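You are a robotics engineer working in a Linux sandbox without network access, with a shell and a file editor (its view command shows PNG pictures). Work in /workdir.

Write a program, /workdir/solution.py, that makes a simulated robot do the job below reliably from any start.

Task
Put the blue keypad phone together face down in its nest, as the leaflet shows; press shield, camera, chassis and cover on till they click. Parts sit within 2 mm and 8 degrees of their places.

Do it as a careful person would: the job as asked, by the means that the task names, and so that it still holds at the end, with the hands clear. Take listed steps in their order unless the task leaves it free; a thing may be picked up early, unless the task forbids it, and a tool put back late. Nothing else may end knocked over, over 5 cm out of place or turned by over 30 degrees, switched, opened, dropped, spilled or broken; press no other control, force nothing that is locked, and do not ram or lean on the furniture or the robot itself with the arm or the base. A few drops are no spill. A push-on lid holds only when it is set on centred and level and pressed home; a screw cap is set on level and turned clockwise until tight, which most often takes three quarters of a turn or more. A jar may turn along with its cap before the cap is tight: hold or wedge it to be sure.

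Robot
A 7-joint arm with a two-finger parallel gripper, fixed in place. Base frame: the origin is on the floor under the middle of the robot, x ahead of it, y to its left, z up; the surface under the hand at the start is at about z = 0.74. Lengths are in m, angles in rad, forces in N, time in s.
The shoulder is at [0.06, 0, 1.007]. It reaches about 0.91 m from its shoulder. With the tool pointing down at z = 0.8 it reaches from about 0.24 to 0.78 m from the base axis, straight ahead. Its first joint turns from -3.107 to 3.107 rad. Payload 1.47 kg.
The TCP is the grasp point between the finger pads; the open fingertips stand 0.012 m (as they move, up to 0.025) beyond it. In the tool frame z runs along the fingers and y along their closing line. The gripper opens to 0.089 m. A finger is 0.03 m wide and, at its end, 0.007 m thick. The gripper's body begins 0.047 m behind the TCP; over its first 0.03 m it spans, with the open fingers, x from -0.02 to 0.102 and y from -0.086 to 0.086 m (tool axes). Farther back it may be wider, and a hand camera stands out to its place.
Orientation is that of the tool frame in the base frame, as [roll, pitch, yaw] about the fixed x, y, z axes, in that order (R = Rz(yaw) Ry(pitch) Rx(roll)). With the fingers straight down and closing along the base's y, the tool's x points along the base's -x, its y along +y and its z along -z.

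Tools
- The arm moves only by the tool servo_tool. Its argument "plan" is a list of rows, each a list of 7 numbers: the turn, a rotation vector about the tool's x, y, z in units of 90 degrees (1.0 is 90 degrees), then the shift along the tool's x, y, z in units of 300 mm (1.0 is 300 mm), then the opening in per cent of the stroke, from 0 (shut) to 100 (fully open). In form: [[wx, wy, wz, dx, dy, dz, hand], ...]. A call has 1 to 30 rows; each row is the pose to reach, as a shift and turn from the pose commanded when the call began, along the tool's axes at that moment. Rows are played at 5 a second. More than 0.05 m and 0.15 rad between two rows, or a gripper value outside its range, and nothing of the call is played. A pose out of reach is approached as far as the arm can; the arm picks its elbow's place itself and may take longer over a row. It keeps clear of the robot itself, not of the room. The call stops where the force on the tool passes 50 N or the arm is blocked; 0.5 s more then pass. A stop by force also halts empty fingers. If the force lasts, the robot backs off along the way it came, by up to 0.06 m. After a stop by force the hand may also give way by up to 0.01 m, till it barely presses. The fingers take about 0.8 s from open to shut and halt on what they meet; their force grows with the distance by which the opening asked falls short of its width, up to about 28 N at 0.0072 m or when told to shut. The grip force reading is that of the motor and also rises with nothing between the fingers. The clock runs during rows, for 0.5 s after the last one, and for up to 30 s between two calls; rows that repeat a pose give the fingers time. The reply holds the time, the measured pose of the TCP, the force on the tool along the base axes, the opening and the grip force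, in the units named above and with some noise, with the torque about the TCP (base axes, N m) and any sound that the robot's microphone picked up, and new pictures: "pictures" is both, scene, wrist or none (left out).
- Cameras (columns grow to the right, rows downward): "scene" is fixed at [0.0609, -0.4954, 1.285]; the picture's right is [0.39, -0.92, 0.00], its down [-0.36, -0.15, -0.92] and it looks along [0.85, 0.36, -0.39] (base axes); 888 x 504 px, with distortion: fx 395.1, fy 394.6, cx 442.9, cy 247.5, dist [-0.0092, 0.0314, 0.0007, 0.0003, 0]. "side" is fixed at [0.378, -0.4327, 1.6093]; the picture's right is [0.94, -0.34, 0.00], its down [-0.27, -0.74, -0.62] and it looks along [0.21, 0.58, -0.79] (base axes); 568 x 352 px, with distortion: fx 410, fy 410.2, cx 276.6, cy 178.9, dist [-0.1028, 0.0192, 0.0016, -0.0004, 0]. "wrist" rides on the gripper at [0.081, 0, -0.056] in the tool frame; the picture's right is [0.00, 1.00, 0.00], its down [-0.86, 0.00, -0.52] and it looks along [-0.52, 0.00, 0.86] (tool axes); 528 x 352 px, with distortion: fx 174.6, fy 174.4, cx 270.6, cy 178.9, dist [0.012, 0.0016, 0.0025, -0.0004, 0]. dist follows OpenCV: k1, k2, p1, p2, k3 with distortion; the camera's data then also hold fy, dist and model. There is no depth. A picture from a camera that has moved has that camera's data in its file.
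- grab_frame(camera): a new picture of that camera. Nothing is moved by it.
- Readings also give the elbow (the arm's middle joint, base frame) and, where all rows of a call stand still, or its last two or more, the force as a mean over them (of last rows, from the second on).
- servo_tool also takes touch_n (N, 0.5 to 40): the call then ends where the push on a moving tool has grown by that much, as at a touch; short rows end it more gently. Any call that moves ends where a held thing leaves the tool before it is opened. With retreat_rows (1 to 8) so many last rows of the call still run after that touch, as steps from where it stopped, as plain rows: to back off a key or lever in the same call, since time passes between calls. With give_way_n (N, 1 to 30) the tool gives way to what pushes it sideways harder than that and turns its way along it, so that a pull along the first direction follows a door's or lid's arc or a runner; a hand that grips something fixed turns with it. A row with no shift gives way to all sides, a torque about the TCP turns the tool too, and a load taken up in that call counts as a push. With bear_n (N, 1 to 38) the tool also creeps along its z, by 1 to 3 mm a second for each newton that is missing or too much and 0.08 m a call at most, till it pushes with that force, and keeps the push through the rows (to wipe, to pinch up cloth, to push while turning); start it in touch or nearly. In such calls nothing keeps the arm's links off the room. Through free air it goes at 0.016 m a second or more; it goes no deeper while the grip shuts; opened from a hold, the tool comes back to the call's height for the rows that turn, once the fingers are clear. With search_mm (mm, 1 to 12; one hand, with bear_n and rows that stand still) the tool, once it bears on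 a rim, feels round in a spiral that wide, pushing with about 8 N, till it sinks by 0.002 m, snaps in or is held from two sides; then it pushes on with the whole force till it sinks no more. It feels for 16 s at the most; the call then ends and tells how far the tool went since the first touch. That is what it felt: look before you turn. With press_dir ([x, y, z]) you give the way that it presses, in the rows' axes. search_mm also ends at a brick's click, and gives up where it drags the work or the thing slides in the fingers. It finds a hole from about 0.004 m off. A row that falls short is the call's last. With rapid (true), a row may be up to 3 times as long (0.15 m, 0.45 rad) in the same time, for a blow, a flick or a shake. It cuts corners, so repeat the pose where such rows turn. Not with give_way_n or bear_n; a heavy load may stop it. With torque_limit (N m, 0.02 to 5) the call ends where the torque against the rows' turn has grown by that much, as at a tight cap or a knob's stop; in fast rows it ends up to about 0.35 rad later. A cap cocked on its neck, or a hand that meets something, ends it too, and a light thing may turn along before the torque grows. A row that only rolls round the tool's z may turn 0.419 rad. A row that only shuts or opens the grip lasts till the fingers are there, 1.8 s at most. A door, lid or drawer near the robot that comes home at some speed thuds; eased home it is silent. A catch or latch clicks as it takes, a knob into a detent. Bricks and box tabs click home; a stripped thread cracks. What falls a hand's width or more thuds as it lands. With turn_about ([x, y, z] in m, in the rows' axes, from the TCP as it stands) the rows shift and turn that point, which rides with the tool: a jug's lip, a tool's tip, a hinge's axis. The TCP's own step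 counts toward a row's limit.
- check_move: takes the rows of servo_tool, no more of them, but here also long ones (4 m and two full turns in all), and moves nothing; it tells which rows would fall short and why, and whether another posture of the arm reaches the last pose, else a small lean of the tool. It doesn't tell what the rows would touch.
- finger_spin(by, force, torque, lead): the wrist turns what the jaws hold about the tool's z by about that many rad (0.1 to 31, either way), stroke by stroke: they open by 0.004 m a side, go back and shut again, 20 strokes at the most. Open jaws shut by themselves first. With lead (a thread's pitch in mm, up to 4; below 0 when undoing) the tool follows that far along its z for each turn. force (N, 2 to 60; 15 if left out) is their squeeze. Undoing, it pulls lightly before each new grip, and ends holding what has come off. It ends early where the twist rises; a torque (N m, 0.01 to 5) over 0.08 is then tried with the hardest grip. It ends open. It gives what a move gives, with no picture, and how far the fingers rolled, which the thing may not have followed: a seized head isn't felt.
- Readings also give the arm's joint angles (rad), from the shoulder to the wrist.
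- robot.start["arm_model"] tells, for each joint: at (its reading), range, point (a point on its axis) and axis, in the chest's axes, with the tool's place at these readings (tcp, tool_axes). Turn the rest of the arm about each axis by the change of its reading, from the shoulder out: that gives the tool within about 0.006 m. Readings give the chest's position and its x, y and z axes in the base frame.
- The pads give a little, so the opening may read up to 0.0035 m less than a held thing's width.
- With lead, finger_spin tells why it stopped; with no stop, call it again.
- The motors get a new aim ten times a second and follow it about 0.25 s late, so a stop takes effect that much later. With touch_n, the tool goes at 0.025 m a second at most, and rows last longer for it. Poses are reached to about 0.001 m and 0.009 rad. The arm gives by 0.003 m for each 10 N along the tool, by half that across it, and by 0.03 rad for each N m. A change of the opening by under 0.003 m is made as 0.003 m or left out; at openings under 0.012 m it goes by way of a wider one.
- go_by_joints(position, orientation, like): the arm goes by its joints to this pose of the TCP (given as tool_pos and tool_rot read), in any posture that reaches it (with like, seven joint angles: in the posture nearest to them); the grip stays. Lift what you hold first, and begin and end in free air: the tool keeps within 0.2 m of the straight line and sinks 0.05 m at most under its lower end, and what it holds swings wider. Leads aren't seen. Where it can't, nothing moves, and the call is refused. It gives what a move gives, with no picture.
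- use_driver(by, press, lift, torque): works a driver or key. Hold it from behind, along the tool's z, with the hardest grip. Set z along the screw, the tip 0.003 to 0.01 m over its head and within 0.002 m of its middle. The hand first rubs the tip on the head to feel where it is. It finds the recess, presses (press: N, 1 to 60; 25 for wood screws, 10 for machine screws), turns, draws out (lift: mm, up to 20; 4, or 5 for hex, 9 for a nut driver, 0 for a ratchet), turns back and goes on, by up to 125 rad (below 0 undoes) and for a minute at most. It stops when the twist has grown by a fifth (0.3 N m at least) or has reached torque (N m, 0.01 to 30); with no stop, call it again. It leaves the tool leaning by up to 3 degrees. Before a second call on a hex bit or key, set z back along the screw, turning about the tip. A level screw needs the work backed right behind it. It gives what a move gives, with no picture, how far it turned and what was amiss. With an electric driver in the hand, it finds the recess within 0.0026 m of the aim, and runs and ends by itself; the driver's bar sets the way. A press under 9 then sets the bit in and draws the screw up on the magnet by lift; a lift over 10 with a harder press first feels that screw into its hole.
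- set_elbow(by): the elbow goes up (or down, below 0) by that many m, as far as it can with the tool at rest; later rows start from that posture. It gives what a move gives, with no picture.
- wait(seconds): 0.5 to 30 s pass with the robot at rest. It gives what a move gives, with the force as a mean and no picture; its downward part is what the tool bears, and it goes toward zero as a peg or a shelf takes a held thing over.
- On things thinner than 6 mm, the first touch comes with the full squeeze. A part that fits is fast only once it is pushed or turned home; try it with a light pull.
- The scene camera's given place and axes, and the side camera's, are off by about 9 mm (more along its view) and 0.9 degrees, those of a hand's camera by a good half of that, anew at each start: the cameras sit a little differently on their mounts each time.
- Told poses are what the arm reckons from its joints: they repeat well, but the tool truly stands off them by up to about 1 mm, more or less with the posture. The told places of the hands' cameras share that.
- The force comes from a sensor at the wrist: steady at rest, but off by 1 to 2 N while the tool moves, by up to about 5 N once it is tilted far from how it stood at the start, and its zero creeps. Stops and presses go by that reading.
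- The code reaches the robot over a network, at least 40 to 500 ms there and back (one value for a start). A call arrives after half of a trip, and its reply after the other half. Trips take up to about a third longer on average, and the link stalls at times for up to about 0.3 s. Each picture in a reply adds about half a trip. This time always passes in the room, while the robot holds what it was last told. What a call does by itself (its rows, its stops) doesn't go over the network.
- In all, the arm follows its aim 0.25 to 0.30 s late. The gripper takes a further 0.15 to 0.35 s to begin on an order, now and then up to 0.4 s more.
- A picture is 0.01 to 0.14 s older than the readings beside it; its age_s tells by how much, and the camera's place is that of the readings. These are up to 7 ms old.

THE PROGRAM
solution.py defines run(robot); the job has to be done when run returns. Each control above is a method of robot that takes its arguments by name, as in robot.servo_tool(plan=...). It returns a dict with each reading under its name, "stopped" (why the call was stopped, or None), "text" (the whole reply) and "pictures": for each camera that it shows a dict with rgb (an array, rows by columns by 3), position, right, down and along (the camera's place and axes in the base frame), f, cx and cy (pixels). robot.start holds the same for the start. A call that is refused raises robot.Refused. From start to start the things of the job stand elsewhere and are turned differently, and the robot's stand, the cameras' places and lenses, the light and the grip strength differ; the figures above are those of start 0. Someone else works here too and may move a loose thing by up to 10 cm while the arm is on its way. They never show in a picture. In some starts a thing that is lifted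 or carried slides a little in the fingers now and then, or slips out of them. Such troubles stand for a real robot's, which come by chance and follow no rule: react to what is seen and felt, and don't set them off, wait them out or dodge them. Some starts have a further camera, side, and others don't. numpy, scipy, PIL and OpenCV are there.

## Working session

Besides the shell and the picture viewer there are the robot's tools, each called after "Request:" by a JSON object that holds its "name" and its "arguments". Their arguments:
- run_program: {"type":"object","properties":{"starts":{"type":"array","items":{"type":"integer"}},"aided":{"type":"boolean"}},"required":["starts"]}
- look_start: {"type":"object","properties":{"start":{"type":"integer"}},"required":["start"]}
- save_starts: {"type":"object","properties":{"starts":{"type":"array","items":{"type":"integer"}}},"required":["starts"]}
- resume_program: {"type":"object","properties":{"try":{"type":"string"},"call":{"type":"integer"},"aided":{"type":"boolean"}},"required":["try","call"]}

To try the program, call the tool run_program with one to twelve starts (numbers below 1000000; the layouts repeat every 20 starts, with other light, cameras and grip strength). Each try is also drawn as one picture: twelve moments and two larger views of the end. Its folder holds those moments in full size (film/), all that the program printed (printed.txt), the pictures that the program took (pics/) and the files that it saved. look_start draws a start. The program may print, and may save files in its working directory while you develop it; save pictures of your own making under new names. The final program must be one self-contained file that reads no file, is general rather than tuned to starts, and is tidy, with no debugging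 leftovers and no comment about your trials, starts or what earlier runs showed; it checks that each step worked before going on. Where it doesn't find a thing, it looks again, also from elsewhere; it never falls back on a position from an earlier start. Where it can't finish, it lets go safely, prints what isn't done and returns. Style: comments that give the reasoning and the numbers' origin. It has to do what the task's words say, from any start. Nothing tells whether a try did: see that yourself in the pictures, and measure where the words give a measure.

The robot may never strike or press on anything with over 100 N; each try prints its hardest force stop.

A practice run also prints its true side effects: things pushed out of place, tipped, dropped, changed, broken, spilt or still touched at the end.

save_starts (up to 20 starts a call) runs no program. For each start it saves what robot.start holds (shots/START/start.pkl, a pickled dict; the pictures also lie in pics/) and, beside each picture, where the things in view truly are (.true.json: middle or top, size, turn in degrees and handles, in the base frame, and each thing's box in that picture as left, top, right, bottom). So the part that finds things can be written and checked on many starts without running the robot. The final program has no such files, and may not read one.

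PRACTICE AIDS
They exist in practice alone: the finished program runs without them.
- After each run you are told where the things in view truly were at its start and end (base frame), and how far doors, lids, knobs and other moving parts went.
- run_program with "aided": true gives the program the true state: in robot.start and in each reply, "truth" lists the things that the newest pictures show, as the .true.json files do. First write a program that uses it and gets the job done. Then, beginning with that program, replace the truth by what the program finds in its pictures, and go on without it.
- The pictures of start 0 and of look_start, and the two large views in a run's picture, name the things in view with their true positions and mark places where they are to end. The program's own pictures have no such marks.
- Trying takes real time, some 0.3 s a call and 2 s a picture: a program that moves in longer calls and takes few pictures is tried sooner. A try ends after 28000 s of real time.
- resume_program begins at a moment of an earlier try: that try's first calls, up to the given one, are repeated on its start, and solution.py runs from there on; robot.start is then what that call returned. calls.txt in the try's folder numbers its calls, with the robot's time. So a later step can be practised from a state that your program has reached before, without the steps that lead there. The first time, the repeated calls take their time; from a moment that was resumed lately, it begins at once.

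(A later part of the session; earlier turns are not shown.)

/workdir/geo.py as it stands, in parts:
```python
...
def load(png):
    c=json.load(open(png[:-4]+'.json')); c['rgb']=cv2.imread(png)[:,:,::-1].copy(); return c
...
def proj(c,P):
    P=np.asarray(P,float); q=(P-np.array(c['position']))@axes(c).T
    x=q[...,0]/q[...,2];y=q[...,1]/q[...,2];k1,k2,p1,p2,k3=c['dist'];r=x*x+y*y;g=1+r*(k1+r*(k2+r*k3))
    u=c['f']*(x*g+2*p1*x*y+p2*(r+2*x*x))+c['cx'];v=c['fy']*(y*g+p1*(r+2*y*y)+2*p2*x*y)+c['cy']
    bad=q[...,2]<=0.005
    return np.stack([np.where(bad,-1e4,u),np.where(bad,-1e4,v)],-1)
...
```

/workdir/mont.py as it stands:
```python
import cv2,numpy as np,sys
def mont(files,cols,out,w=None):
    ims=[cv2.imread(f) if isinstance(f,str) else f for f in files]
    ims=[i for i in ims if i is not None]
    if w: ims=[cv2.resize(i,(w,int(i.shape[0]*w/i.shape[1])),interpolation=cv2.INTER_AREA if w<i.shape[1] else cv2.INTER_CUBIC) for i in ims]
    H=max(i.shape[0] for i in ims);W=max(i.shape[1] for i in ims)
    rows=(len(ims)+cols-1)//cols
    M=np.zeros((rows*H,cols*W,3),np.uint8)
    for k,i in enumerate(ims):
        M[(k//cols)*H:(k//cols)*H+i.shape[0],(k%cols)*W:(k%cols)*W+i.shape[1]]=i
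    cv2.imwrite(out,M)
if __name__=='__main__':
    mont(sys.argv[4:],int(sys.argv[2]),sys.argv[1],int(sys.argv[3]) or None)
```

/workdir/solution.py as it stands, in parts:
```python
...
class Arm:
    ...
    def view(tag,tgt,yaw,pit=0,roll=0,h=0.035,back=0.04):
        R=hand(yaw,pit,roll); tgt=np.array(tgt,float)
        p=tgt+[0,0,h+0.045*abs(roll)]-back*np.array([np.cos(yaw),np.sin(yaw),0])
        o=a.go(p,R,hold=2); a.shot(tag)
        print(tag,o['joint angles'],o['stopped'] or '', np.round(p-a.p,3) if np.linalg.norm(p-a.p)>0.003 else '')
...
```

```bash
cd /workdir; mkdir -p src; cat > src/a_head.py <<'E'
from collections import namedtuple

import cv2
import numpy as np
from scipy.optimize import least_squares
from scipy.spatial.transform import Rotation


# ---------------------------------------------------------------------------------------------
# Poses: 4 x 4 matrices, lengths in mm
# ---------------------------------------------------------------------------------------------

def pose(x=0.0, y=0.0, z=0.0, yaw=0.0):
    T = np.eye(4)
    T[:2, :2] = [[np.cos(yaw), -np.sin(yaw)], [np.sin(yaw), np.cos(yaw)]]
    T[:3, 3] = x, y, z
    return T


def twist(v):
    """The pose of a shift v[:3] and a rotation vector v[3:]."""
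    T = pose(*v[:3])
    T[:3, :3] = Rotation.from_rotvec(v[3:]).as_matrix()
    return T


def untwist(T):
    return np.r_[T[:3, 3], Rotation.from_matrix(T[:3, :3]).as_rotvec()]


def inv(T):
    return np.linalg.inv(T)


def apply(T, points):
    return np.asarray(points, float) @ T[:3, :3].T + T[:3, 3]


def yaw_of(T):
    return np.arctan2(T[1, 0], T[0, 0])


def wrap(angle, period=2 * np.pi):
    return (angle + period / 2) % period - period / 2


def unit(angle):
    return np.array([np.cos(angle), np.sin(angle)])

E
cat > src/b_shapes.py <<'E'

# ---------------------------------------------------------------------------------------------
# Drawings of the things: upright prisms and flat prints
# ---------------------------------------------------------------------------------------------

Solid = namedtuple('Solid', 'outlines z0 z1 top side')


def rect(w, h, x=0.0, y=0.0, r=0.0):
    """Counter-clockwise outline of a rectangle about (x, y) with corner radius r."""
    arc = np.linspace(0, np.pi / 2, 6) if r else [0.0]
    corners = [(1, 1), (-1, 1), (-1, -1), (1, -1)]
    return np.array([np.array([x + i * (w / 2 - r), y + j * (h / 2 - r)])
                     + r * unit(a + k * np.pi / 2) for k, (i, j) in enumerate(corners) for a in arc])


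def disc(d, x=0.0, y=0.0):
    return rect(d, d, x, y, d / 2)


def arrow(w, h, x, y):
    """A triangle that points along +y from its base at y."""
    return np.array([[x - w / 2, y], [x + w / 2, y], [x, y + h]])


def prism(outline, z0, z1, top, side=None, holes=()):
    side = side or tuple(int(0.7 * c) for c in top)
    return Solid([outline] + [hole[::-1] for hole in holes], z0, z1, top, side)


def flat(outline, z, colour):
    return Solid([outline], z, z, colour, colour)

E
cat > src/d_vision.py <<'E'

# ---------------------------------------------------------------------------------------------
# Seeing: draw a thing into a picture, and move it till drawing and picture agree
# ---------------------------------------------------------------------------------------------

FINE = 4            # drawings are made this much finer than the picture, then averaged down
LENS_BLUR = 0.7     # px; how soft an edge is in the hand camera's pictures
SLIDE = (0, 1, 5)   # freedoms of a thing that lies flat: x, y and the turn about z
FREE = (0, 1, 2, 3, 4, 5)

Fit = namedtuple('Fit', 'pose score seen info')


class View:
    """A picture, freed of lens distortion, with the camera's pose and the pixels it can trust."""

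    def __init__(self, picture):
        self.K = np.array([[picture['f'], 0, picture['cx']],
                           [0, picture.get('fy', picture['f']), picture['cy']], [0, 0, 1.0]])
        h, w = picture['rgb'].shape[:2]
        u, v = cv2.initUndistortRectifyMap(self.K, np.array(picture.get('dist', [0.0] * 5), float),
                                           None, self.K, (w, h), cv2.CV_32FC1)
        self.rgb = cv2.remap(picture['rgb'].astype(np.float32), u, v, cv2.INTER_CUBIC,
                             borderMode=cv2.BORDER_REPLICATE)
        self.clear = ((u > 1) & (u < w - 2) & (v > 1) & (v < h - 2)).astype(np.uint8)
        axes = np.array([picture['right'], picture['down'], picture['along']], float).T
        self.told = pose(*(1000 * np.array(picture['position'], float)))
        self.told[:3, :3] = Rotation.from_matrix(axes).as_matrix()
        self.camera = self.told

    def project(self, T, points):
        """Pixels of points given in the frame T; what is behind the lens lands far outside."""
        q = apply(inv(self.camera) @ T, points)
        return (q[:, :2] / np.maximum(q[:, 2:], 5.0)) * self.K.diagonal()[:2] + self.K[:2, 2]

    def hide(self, T, corners):
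        """Distrust the pixels that a convex body covers."""
        hull = cv2.convexHull(np.round(self.project(T, corners) * 16).astype(np.int32))
        cv2.fillConvexPoly(self.clear, hull, 0, shift=4)

    def plan(self, T, size, scale):
        """The picture as a map of the plane z = 0 of T, `scale` mm a pixel, and its valid part."""
        w, h = (int(round(s / scale)) for s in size)
        to_plane = np.array([[scale, 0, -scale * (w - 1) / 2], [0, -scale, scale * (h - 1) / 2],
                             [0, 0, 0], [0, 0, 1]])
        H = self.K @ (inv(self.camera) @ T)[:3] @ to_plane
        flags = cv2.INTER_LINEAR | cv2.WARP_INVERSE_MAP
        ahead = H[2, 0] * np.arange(w) + H[2, 1] * np.arange(h)[:, None] + H[2, 2] > 0
        valid = cv2.warpPerspective(self.clear * 255, H, (w, h), flags=flags) > 250
        return cv2.warpPerspective(self.rgb, H, (w, h), flags=flags), valid & ahead


def draw(view, things, box):
    """Paints things [(solids, pose)] from the bottom up into the pixel box (u0, v0, u1, v1).

    Gives a fine image of face numbers, and for each number (thing's index, colour, height).
    Going up slab by slab hides what is hidden, as the camera is above all of them.
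    """
    u0, v0, u1, v1 = box
    image = np.zeros(((v1 - v0) * FINE, (u1 - u0) * FINE), np.uint8)
    faces = {None: 0}
    eyes = [apply(inv(T), view.camera[:3, 3])[:2] for _, T in things]

    def pixels(T, outline, z):
        uv = view.project(T, np.c_[outline, np.full(len(outline), z)])
        return np.round(((uv - (u0, v0) + 0.5) * FINE - 0.5) * 16).astype(np.int32)

    def number(*face):
        return faces.setdefault(face, len(faces))

    solids = [(i, T, s) for i, (group, T) in enumerate(things) for s in group]
    levels = sorted({round(T[2, 3] + z, 1) for _, T, s in solids for z in (s.z0, s.z1)})
    for below, level in zip([-np.inf] + levels, levels):
        tops = []
        for i, T, s in solids:
            foot, head = round(T[2, 3] + s.z0, 1), round(T[2, 3] + s.z1, 1)
            if foot <= below and level <= head:
                za, zb = s.z0 + below - foot, s.z1 + level - head
                for o in s.outlines:
                    edge, sight = np.roll(o, -1, 0) - o, eyes[i] - o
                    facing = edge[:, 1] * sight[:, 0] > edge[:, 0] * sight[:, 1]
                    a, b = pixels(T, o, za), pixels(T, o, zb)
                    n = number(i, s.side, (s.z0 + s.z1) / 2)
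                    for quad in np.stack([a, np.roll(a, -1, 0), np.roll(b, -1, 0), b], 1)[facing]:
                        cv2.fillConvexPoly(image, quad, n, shift=4)
            if head == level:
                tops.append(([pixels(T, o, s.z1) for o in s.outlines], number(i, s.top, s.z1)))
        for outlines, n in tops:
            cv2.fillPoly(image, outlines, n, shift=4)
    return image, list(faces)[1:]


def blur(image, sigma):
    return cv2.GaussianBlur(image, (0, 0), sigma).reshape(image.shape)


def fit(view, solids, T, ground, others=(), free=SLIDE, coarse=2.5):
    """Refines the pose T of a thing that stands before the colour `ground` and among `others`.

    Light and colour cast are unknown, so each face's colour is fitted too, and only edges are
    compared (a band-pass), which leaves out soft shadows. `coarse` (px) is the first pass's blur
    and about half of the error that can be made good. The score is the correlation of the edges,
    with the drawing's own colours; `seen` is the share of the thing that is in plain view.
    """
    corners = np.vstack([np.c_[s.outlines[0], np.full(len(s.outlines[0]), z)]
                         for s in solids for z in (s.z0, s.z1)])
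    h, w = view.clear.shape
    free, failed = list(free), Fit(T, 0.0, 0.0, np.zeros((6, 6)))
    sigmas = [s for s in (6.0, 4.0, 2.5, 1.5) if s <= coarse for _ in range(2)] + [0.7] * 4
    for sigma in sigmas:
        uv = view.project(T, corners)
        margin = int(3 * sigma + 5)
        u0, v0 = np.clip(uv.min(0) - margin, 0, (w, h)).astype(int)
        u1, v1 = np.clip(uv.max(0) + margin, 0, (w, h)).astype(int)
        if min(u1 - u0, v1 - v0) < 2 * margin:
            return failed
        fine, faces = draw(view, [(solids, T), *others], (u0, v0, u1, v1))

        def share(numbers):
            table = np.zeros(256, np.uint8)
            table[numbers] = 255
            small = cv2.resize(cv2.LUT(fine, table), (u1 - u0, v1 - v0), interpolation=cv2.INTER_AREA)
            return small.astype(np.float32) / 255

        paints = {ground: [0]}
        for n, (_, colour, _) in enumerate(faces, 1):
            paints.setdefault(colour, []).append(n)
        own = share([n for n, face in enumerate(faces, 1) if face[0] == 0]) > 0
        clear = cv2.erode(view.clear[v0:v1, u0:u1], np.ones((3, 3))).astype(np.float32)
        reach = 2 * int(1.5 * sigma + 2) + 1
        near = (cv2.dilate(own.astype(np.uint8), np.ones((reach, reach))) > 0) & (clear > 0)
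        if near.sum() < 60:
            return failed
        weights = [blur(clear, s)[..., None] + 1e-4 for s in (sigma, 2 * sigma + 1.5)]

        def edges(image):
            image = image * clear[..., None]
            return blur(image, sigma) / weights[0] - blur(image, 2 * sigma + 1.5) / weights[1]

        picture = view.rgb[v0:v1, u0:u1]
        shares = blur(np.dstack([share(numbers) for numbers in paints.values()]), LENS_BLUR)
        drawn = np.array(list(paints), np.float32)
        drawn *= picture[near].mean(0) / (shares[near] @ drawn).mean(0)
        basis = edges(shares)
        A, b = basis[near], edges(picture)[near]
        ridge = 0.1 / sigma
        colours = drawn + np.linalg.solve(A.T @ A + ridge * np.eye(len(drawn)), A.T @ (b - A @ drawn))
        model = basis @ colours.astype(np.float32)
        error = b - model[near]

        # How each pixel's point on the thing moves in the picture with each of the six freedoms.
        heights = np.full(256, -99, np.float32)
        heights[1:len(faces) + 1] = [z if i == 0 else -99 for i, _, z in faces]
        height = heights[fine[FINE // 2::FINE, FINE // 2::FINE]]
        height = np.maximum(cv2.dilate(height, np.ones((3, 3))), corners[:, 2].min())[near]
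        v, u = np.nonzero(near)
        rays = np.c_[u + u0, v + v0, np.ones(len(u))] @ inv(view.K).T
        eye = inv(T) @ view.camera
        depth = (height - eye[2, 3]) / (rays @ eye[2, :3])
        points = apply(eye, rays * depth[:, None])
        du, dv = (np.gradient(model, axis=k)[near] * view.K[1 - k, 1 - k] for k in (1, 0))
        slope = np.stack([du, dv, -du * rays[:, :1] - dv * rays[:, 1:2]], -1) @ eye[:3, :3].T
        slope /= -depth[:, None, None]
        J = np.concatenate([slope, np.cross(points[:, None], slope)], -1).reshape(-1, 6)
        size = np.linalg.norm(error, axis=1)
        trust = np.repeat(1 / (1 + (size / (4 * np.median(size) + 1e-3)) ** 2), 3)
        info = J.T @ (J * trust[:, None])
        H = info[np.ix_(free, free)]
        step = np.zeros(6)
        step[free] = np.linalg.solve(H + 1e-6 * np.diag(H.diagonal() + 1),
                                     (J.T @ (trust * error.ravel()))[free])
        T = T @ twist(step)
    expected = A @ drawn
    score = (expected * b).sum() / np.sqrt((expected ** 2).sum() * (b ** 2).sum() + 1e-9)
    whole = cv2.contourArea(cv2.convexHull(uv.astype(np.float32)))
    hull = cv2.fillConvexPoly(np.zeros_like(clear), cv2.convexHull((uv - (u0, v0)).astype(np.int32)), 1)
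    return Fit(T, float(score), min(1.0, float((hull * clear).sum() / whole)), info / np.mean(size ** 2))

E
cat > dev.py <<'E'
import pickle,glob,sys,time
for f in sorted(glob.glob('/workdir/src/[a-d]_*.py')): exec(open(f).read())
from mont import mont
np.set_printoptions(linewidth=200,suppress=True,precision=2)
def tipz(w): return -28.3+np.sqrt(53.5**2-(w/2-9.6)**2)
MR=np.array([[0,1,0],[-0.8559,0,-0.5172],[-0.5172,0,0.8559]]).T
MR=Rotation.from_matrix(MR).as_matrix()
def box3(x,y,z): return np.array([(a,b,c) for a in x for b in y for c in z],float)
def mkview(s,X=np.eye(4),m=2.0):
    v=View(s['pic']); v.camera=v.told@X
    v.tool=pose(*(1000*s['p'])); v.tool[:3,:3]=v.told[:3,:3]@MR.T
    w=s['opening']*1000;t=tipz(w)
    for k in (1,-1):
        v.hide(v.tool,box3((-15-m,15+m),(k*(w/2-m),k*(w/2+7+m)),(t-45,t+m)))
        v.hide(v.tool,box3((-11-m,11+m),(k*(w/2+6),k*(w/2+14+m)),(t-45,t-5+m)))
        v.hide(v.tool,np.vstack([box3((-20-m,20+m),(k*(w/2+3-m),k*(w/2+24+m)),(t-45,t-27+m)),box3((-20,20),(k*2,k*88),(-60,-42))]))
    v.hide(v.tool,box3((-22,22+m),(-50,50),(-70,-45+m)))
    return v
def overlay(v,things,box=None,z=4,gain=None):
    h,w=v.clear.shape; box=box or (0,0,w,h); u0,v0,u1,v1=box
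    fine,faces=draw(v,things,box)
    im=cv2.resize(v.rgb[v0:v1,u0:u1],None,fx=FINE,fy=FINE,interpolation=cv2.INTER_CUBIC)
    im=np.clip(255*np.clip(im/255*(gain or 1.2),0,1)**0.7,0,255).astype(np.uint8)[:,:,::-1].copy()
    e=(fine!=np.roll(fine,1,0))|(fine!=np.roll(fine,1,1)); im[e]=im[e]//2+np.array((127,0,127),np.uint8)
    c=cv2.resize(v.clear[v0:v1,u0:u1],None,fx=FINE,fy=FINE,interpolation=cv2.INTER_NEAREST); im[(c!=np.roll(c,1,0))|(c!=np.roll(c,1,1))]=(0,255,255)
    return im if z==FINE else cv2.resize(im,None,fx=z/FINE,fy=z/FINE,interpolation=cv2.INTER_AREA)
def roi(v,solids,T,m=12):
    c=np.vstack([np.c_[s.outlines[0],np.full(len(s.outlines[0]),s.z1)] for s in solids]);uv=v.project(T,c);h,w=v.clear.shape
    return (*np.clip(uv.min(0)-m,0,(w,h)).astype(int),*np.clip(uv.max(0)+m,0,(w,h)).astype(int))
def handeye(views,fits,T0,X0=np.eye(4),verbose=True):
    obs=[inv(v.camera)@f.pose for v,f in zip(views,fits)]
    Ls=[np.linalg.cholesky(inv(inv(f.info)*10+np.diag([.05,.05,.05,3e-4,3e-4,3e-4])**2)).T for f in fits]
    def res(p,raw=False):
        X=twist(p[:6]);T=pose(*p[6:10])
        d=[untwist(inv(v.told@X@o)@T) for v,o in zip(views,obs)]
        return np.array(d) if raw else np.concatenate([L@e for L,e in zip(Ls,d)])
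    r=least_squares(res,np.r_[untwist(X0),T0[:3,3],yaw_of(T0)],x_scale=[1,1,1,.01,.01,.01,1,1,1,.01])
    if verbose: print('X',r.x[:3],np.degrees(r.x[3:6]),'T',r.x[6:9],np.degrees(r.x[9]));print(res(r.x,True)*[1,1,1,57.3,57.3,57.3])
    return twist(r.x[:6]),pose(*r.x[6:10])
E
cat > t1.py <<'E'
from dev import *
L=pickle.load(open('runs/007_start14/shots.pkl','rb'))
MAT=(125,125,125)
pad=[prism(rect(42,39,r=2),2.8,4,(215,212,200))]+[flat(disc(3.2,x,y),4,(50,50,50)) for x in(-12.5,0,12.5) for y in (-14.55,-4.85,4.85,14.55)]+[flat(arrow(4,4,-6.2,14.5),4,(190,50,40))]
S=[s for s in L if s['tag']=='white number pad']
T0=pose(686,-174,753,np.radians(-74)); X=np.eye(4)
for it in range(2):
    V=[mkview(s,X,m=2 if it else 6) for s in S]; t=time.time()
    F=[fit(v,pad,T0,MAT,coarse=6 if it==0 else 1.5) for v in V]
    F=[fit(v,pad,f.pose,MAT,free=FREE,coarse=1.5) for v,f in zip(V,F)]
    print(time.time()-t,[(round(f.score,2),round(f.seen,2)) for f in F])
    ok=[i for i,f in enumerate(F) if f.score>0.7]
    X,T0=handeye([V[i] for i in ok],[F[i] for i in ok],T0,X)
np.save('X14.npy',X)
mont([overlay(v,[(pad,f.pose)],roi(v,pad,f.pose)) for v,f in list(zip(V,F))[:4]],4,'v/a.png')
mont([overlay(mkview(s,X,m=0),[(pad,T0)],(100,130,440,352),z=3,gain=2) for s in L[-4:]],2,'v/b.png')
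E
python3 t1.py
```

```text
1.4466280937194824 [(0.9, 1.0), (-0.14, 1.0), (0.91, 1.0), (0.95, 1.0), (0.32, 1.0), (0.92, 1.0), (0.47, 1.0), (0.95, 1.0), (0.93, 1.0), (0.93, 1.0), (0.91, 1.0)]
X [-2.06 -2.7   7.06] [ 0.23 -0.22 -0.19] T [ 686.48 -175.13  754.17] -73.66697260422536
[[-0.03 -0.02  0.09 -0.41  0.07 -0.02]
 [ 0.09  0.15  0.34 -0.45 -0.49  0.17]
 [-0.    0.23  0.23  0.46  0.2  -0.07]
 [-0.21  0.24  0.57  0.04  0.72 -0.11]
 [-0.02 -0.17 -0.33 -0.16  0.3   0.02]
 [ 0.06 -0.15 -0.16  0.05  0.07 -0.04]
 [-0.06 -0.04 -0.28 -0.5   0.04  0.07]
 [ 0.13 -0.29 -0.52  0.65 -0.85  0.22]]
0.9052212238311768 [(0.93, 1.0), (0.95, 1.0), (0.95, 1.0), (0.95, 1.0), (0.96, 1.0), (0.95, 1.0), (0.95, 1.0), (0.95, 1.0), (0.93, 1.0), (0.95, 1.0), (0.94, 1.0)]
X [-1.98 -2.48  7.13] [ 0.32 -0.27 -0.11] T [ 686.52 -175.15  754.37] -73.76240824919452
[[-0.07  0.1   0.13 -0.26  0.26 -0.02]
 [-0.04  0.07 -0.08 -0.13  0.1   0.06]
 [-0.09 -0.15 -0.16 -0.08  0.23 -0.04]
 [ 0.02  0.16  0.23  0.11  0.49 -0.12]
 [-0.08 -0.05 -0.03 -0.07  0.29 -0.06]
 [ 0.15 -0.1  -0.13  0.13 -0.12  0.05]
 [ 0.07 -0.03 -0.38 -0.08 -0.26 -0.05]
 [ 0.05 -0.08  0.05 -0.17  0.56 -0.06]
 [ 0.03 -0.05 -0.01  0.02  0.05 -0.03]
 [-0.04 -0.03 -0.11 -0.14  0.3  -0.01]
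 [-0.03  0.17  0.33  0.14  0.3   0.  ]]
```

```bash
cd /workdir; python3 - <<'E'
import cv2,numpy as np
a=cv2.imread('v/a.png');b=cv2.imread('v/b.png');b=cv2.resize(b,None,fx=a.shape[1]/b.shape[1],fy=a.shape[1]/b.shape[1],interpolation=cv2.INTER_AREA)
cv2.imwrite('v/a.png',np.vstack([a,b]))
E
```

```text
(no output)
```

View /workdir/v/a.png

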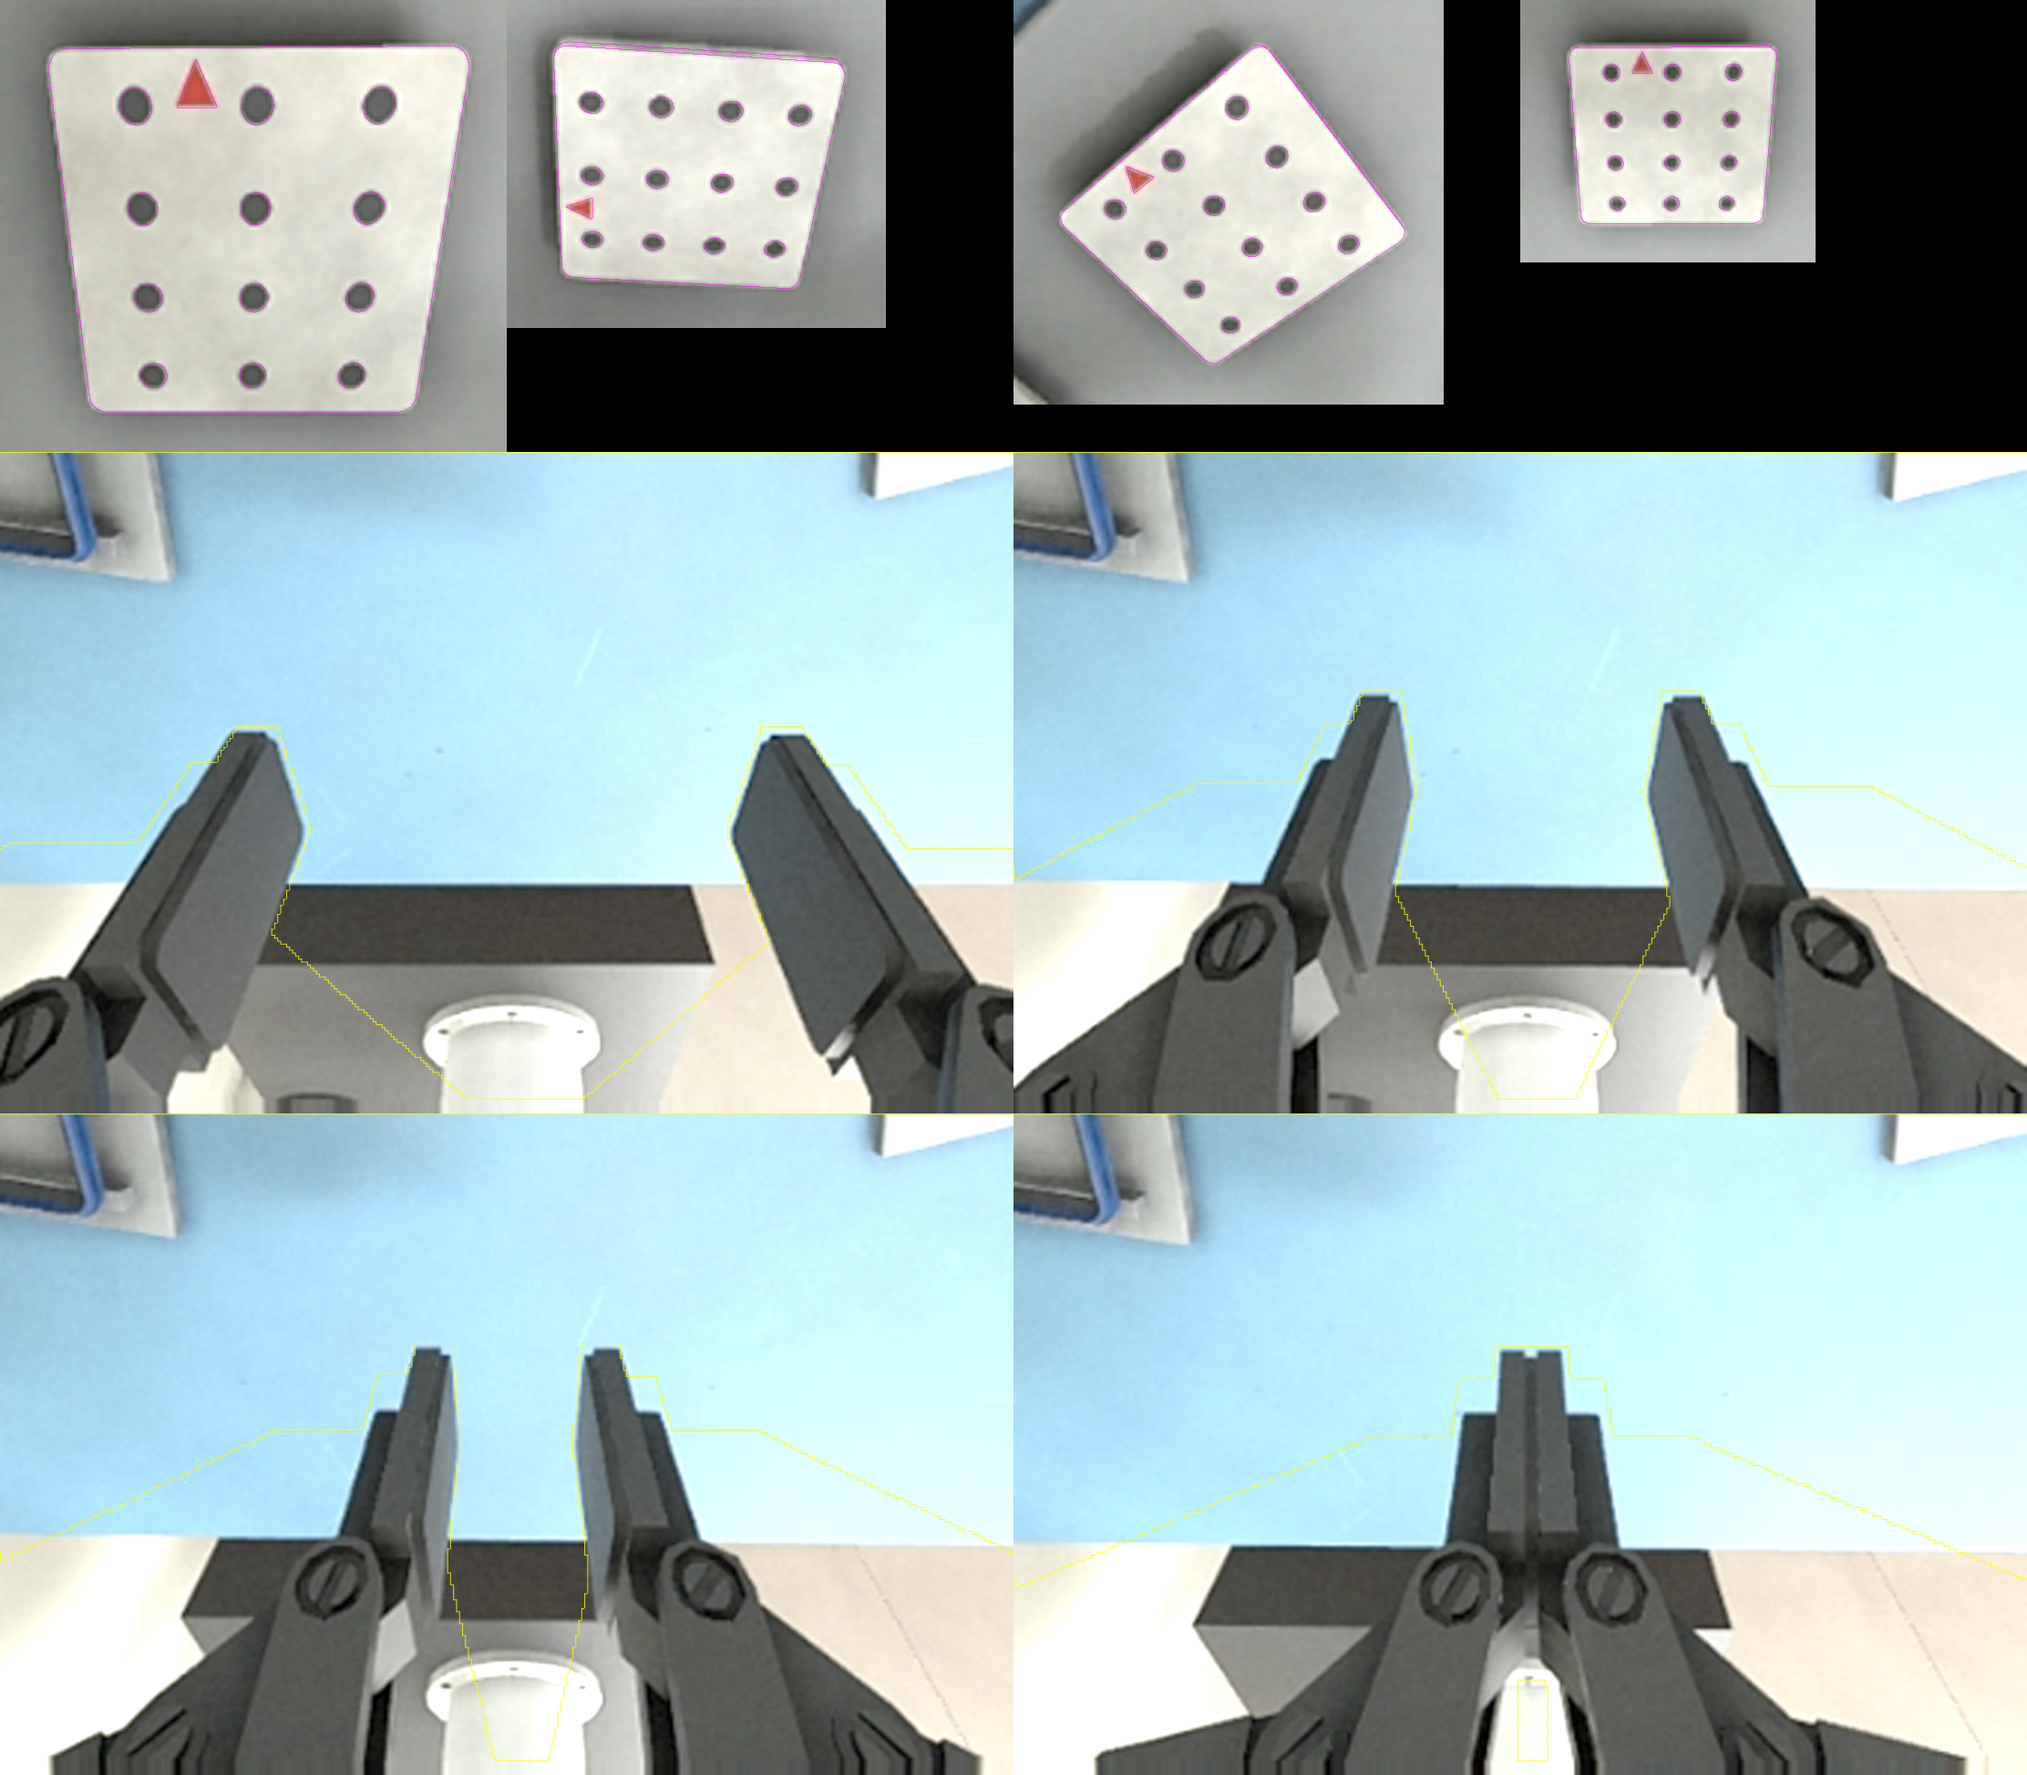

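```bash
cd /workdir; python3 - <<'E'
s=open('dev.py').read()
s=s.replace("""        v.hide(v.tool,box3((-11-m,11+m),(k*(w/2+6),k*(w/2+14+m)),(t-45,t-5+m)))
        v.hide(v.tool,np.vstack([box3((-20-m,20+m),(k*(w/2+3-m),k*(w/2+24+m)),(t-45,t-27+m)),box3((-20,20),(k*2,k*88),(-60,-42))]))
""","""        v.hide(v.tool,box3((-8-m,8+m),(k*(w/2+6),k*(w/2+14+m)),(t-45,t-9+m)))
        v.hide(v.tool,np.vstack([box3((-18-m,18+m),(k*(w/2+4-m),k*(w/2+20+m)),(t-45,t-38+m)),box3((-18,18),(k*6,k*88),(-60,-50))]))
""")
s+='''
def gridded(v,T,size,scale=0.15,step=10,gain=1.2,gam=0.6):
    w,h=(int(round(s/scale)) for s in size)
    tp=np.array([[scale,0,-scale*(w-1)/2],[0,-scale,scale*(h-1)/2],[0,0,0],[0,0,1]])
    H=v.K@(inv(v.camera)@T)[:3]@tp
    im=cv2.warpPerspective(v.rgb,H,(w,h),flags=cv2.INTER_CUBIC|cv2.WARP_INVERSE_MAP)
    im=np.clip(255*np.clip(im/255*gain,0,1)**gam,0,255).astype(np.uint8)[:,:,::-1].copy()
    if step:
      for x in np.arange(-200,200,step):
        for y in np.arange(-200,200,step):
            u,vv=int(round((w-1)/2+x/scale)),int(round((h-1)/2-y/scale))
            if 0<=u<w and 0<=vv<h: cv2.drawMarker(im,(u,vv),(255,0,255) if x or y else (0,255,255),cv2.MARKER_CROSS,5 if x and y else 11)
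    return im
'''
open('dev.py','w').write(s)
E
cat > t2.py <<'E'
from dev import *
L=pickle.load(open('runs/007_start14/shots.pkl','rb'));X=np.load('X14.npy')
G=lambda n:[mkview(s,X) for s in L if s['tag']==n]
V=G('nest');T=pose(631,-4,754,-np.pi/2)
mont([gridded(V[i],T,(100,180),0.2,gain=1,gam=1) for i in (0,3,5,6)],4,'v/a.png')
V=G('blue front shell');T=pose(520.3,150.3,755.5,np.radians(-100))
A=[gridded(V[i],T,(66,132),0.13,gain=1.6) for i in (0,1,2,3)]
mont(A,4,'v/b.png')
E
python3 t2.py
```

```text
(no output)
```

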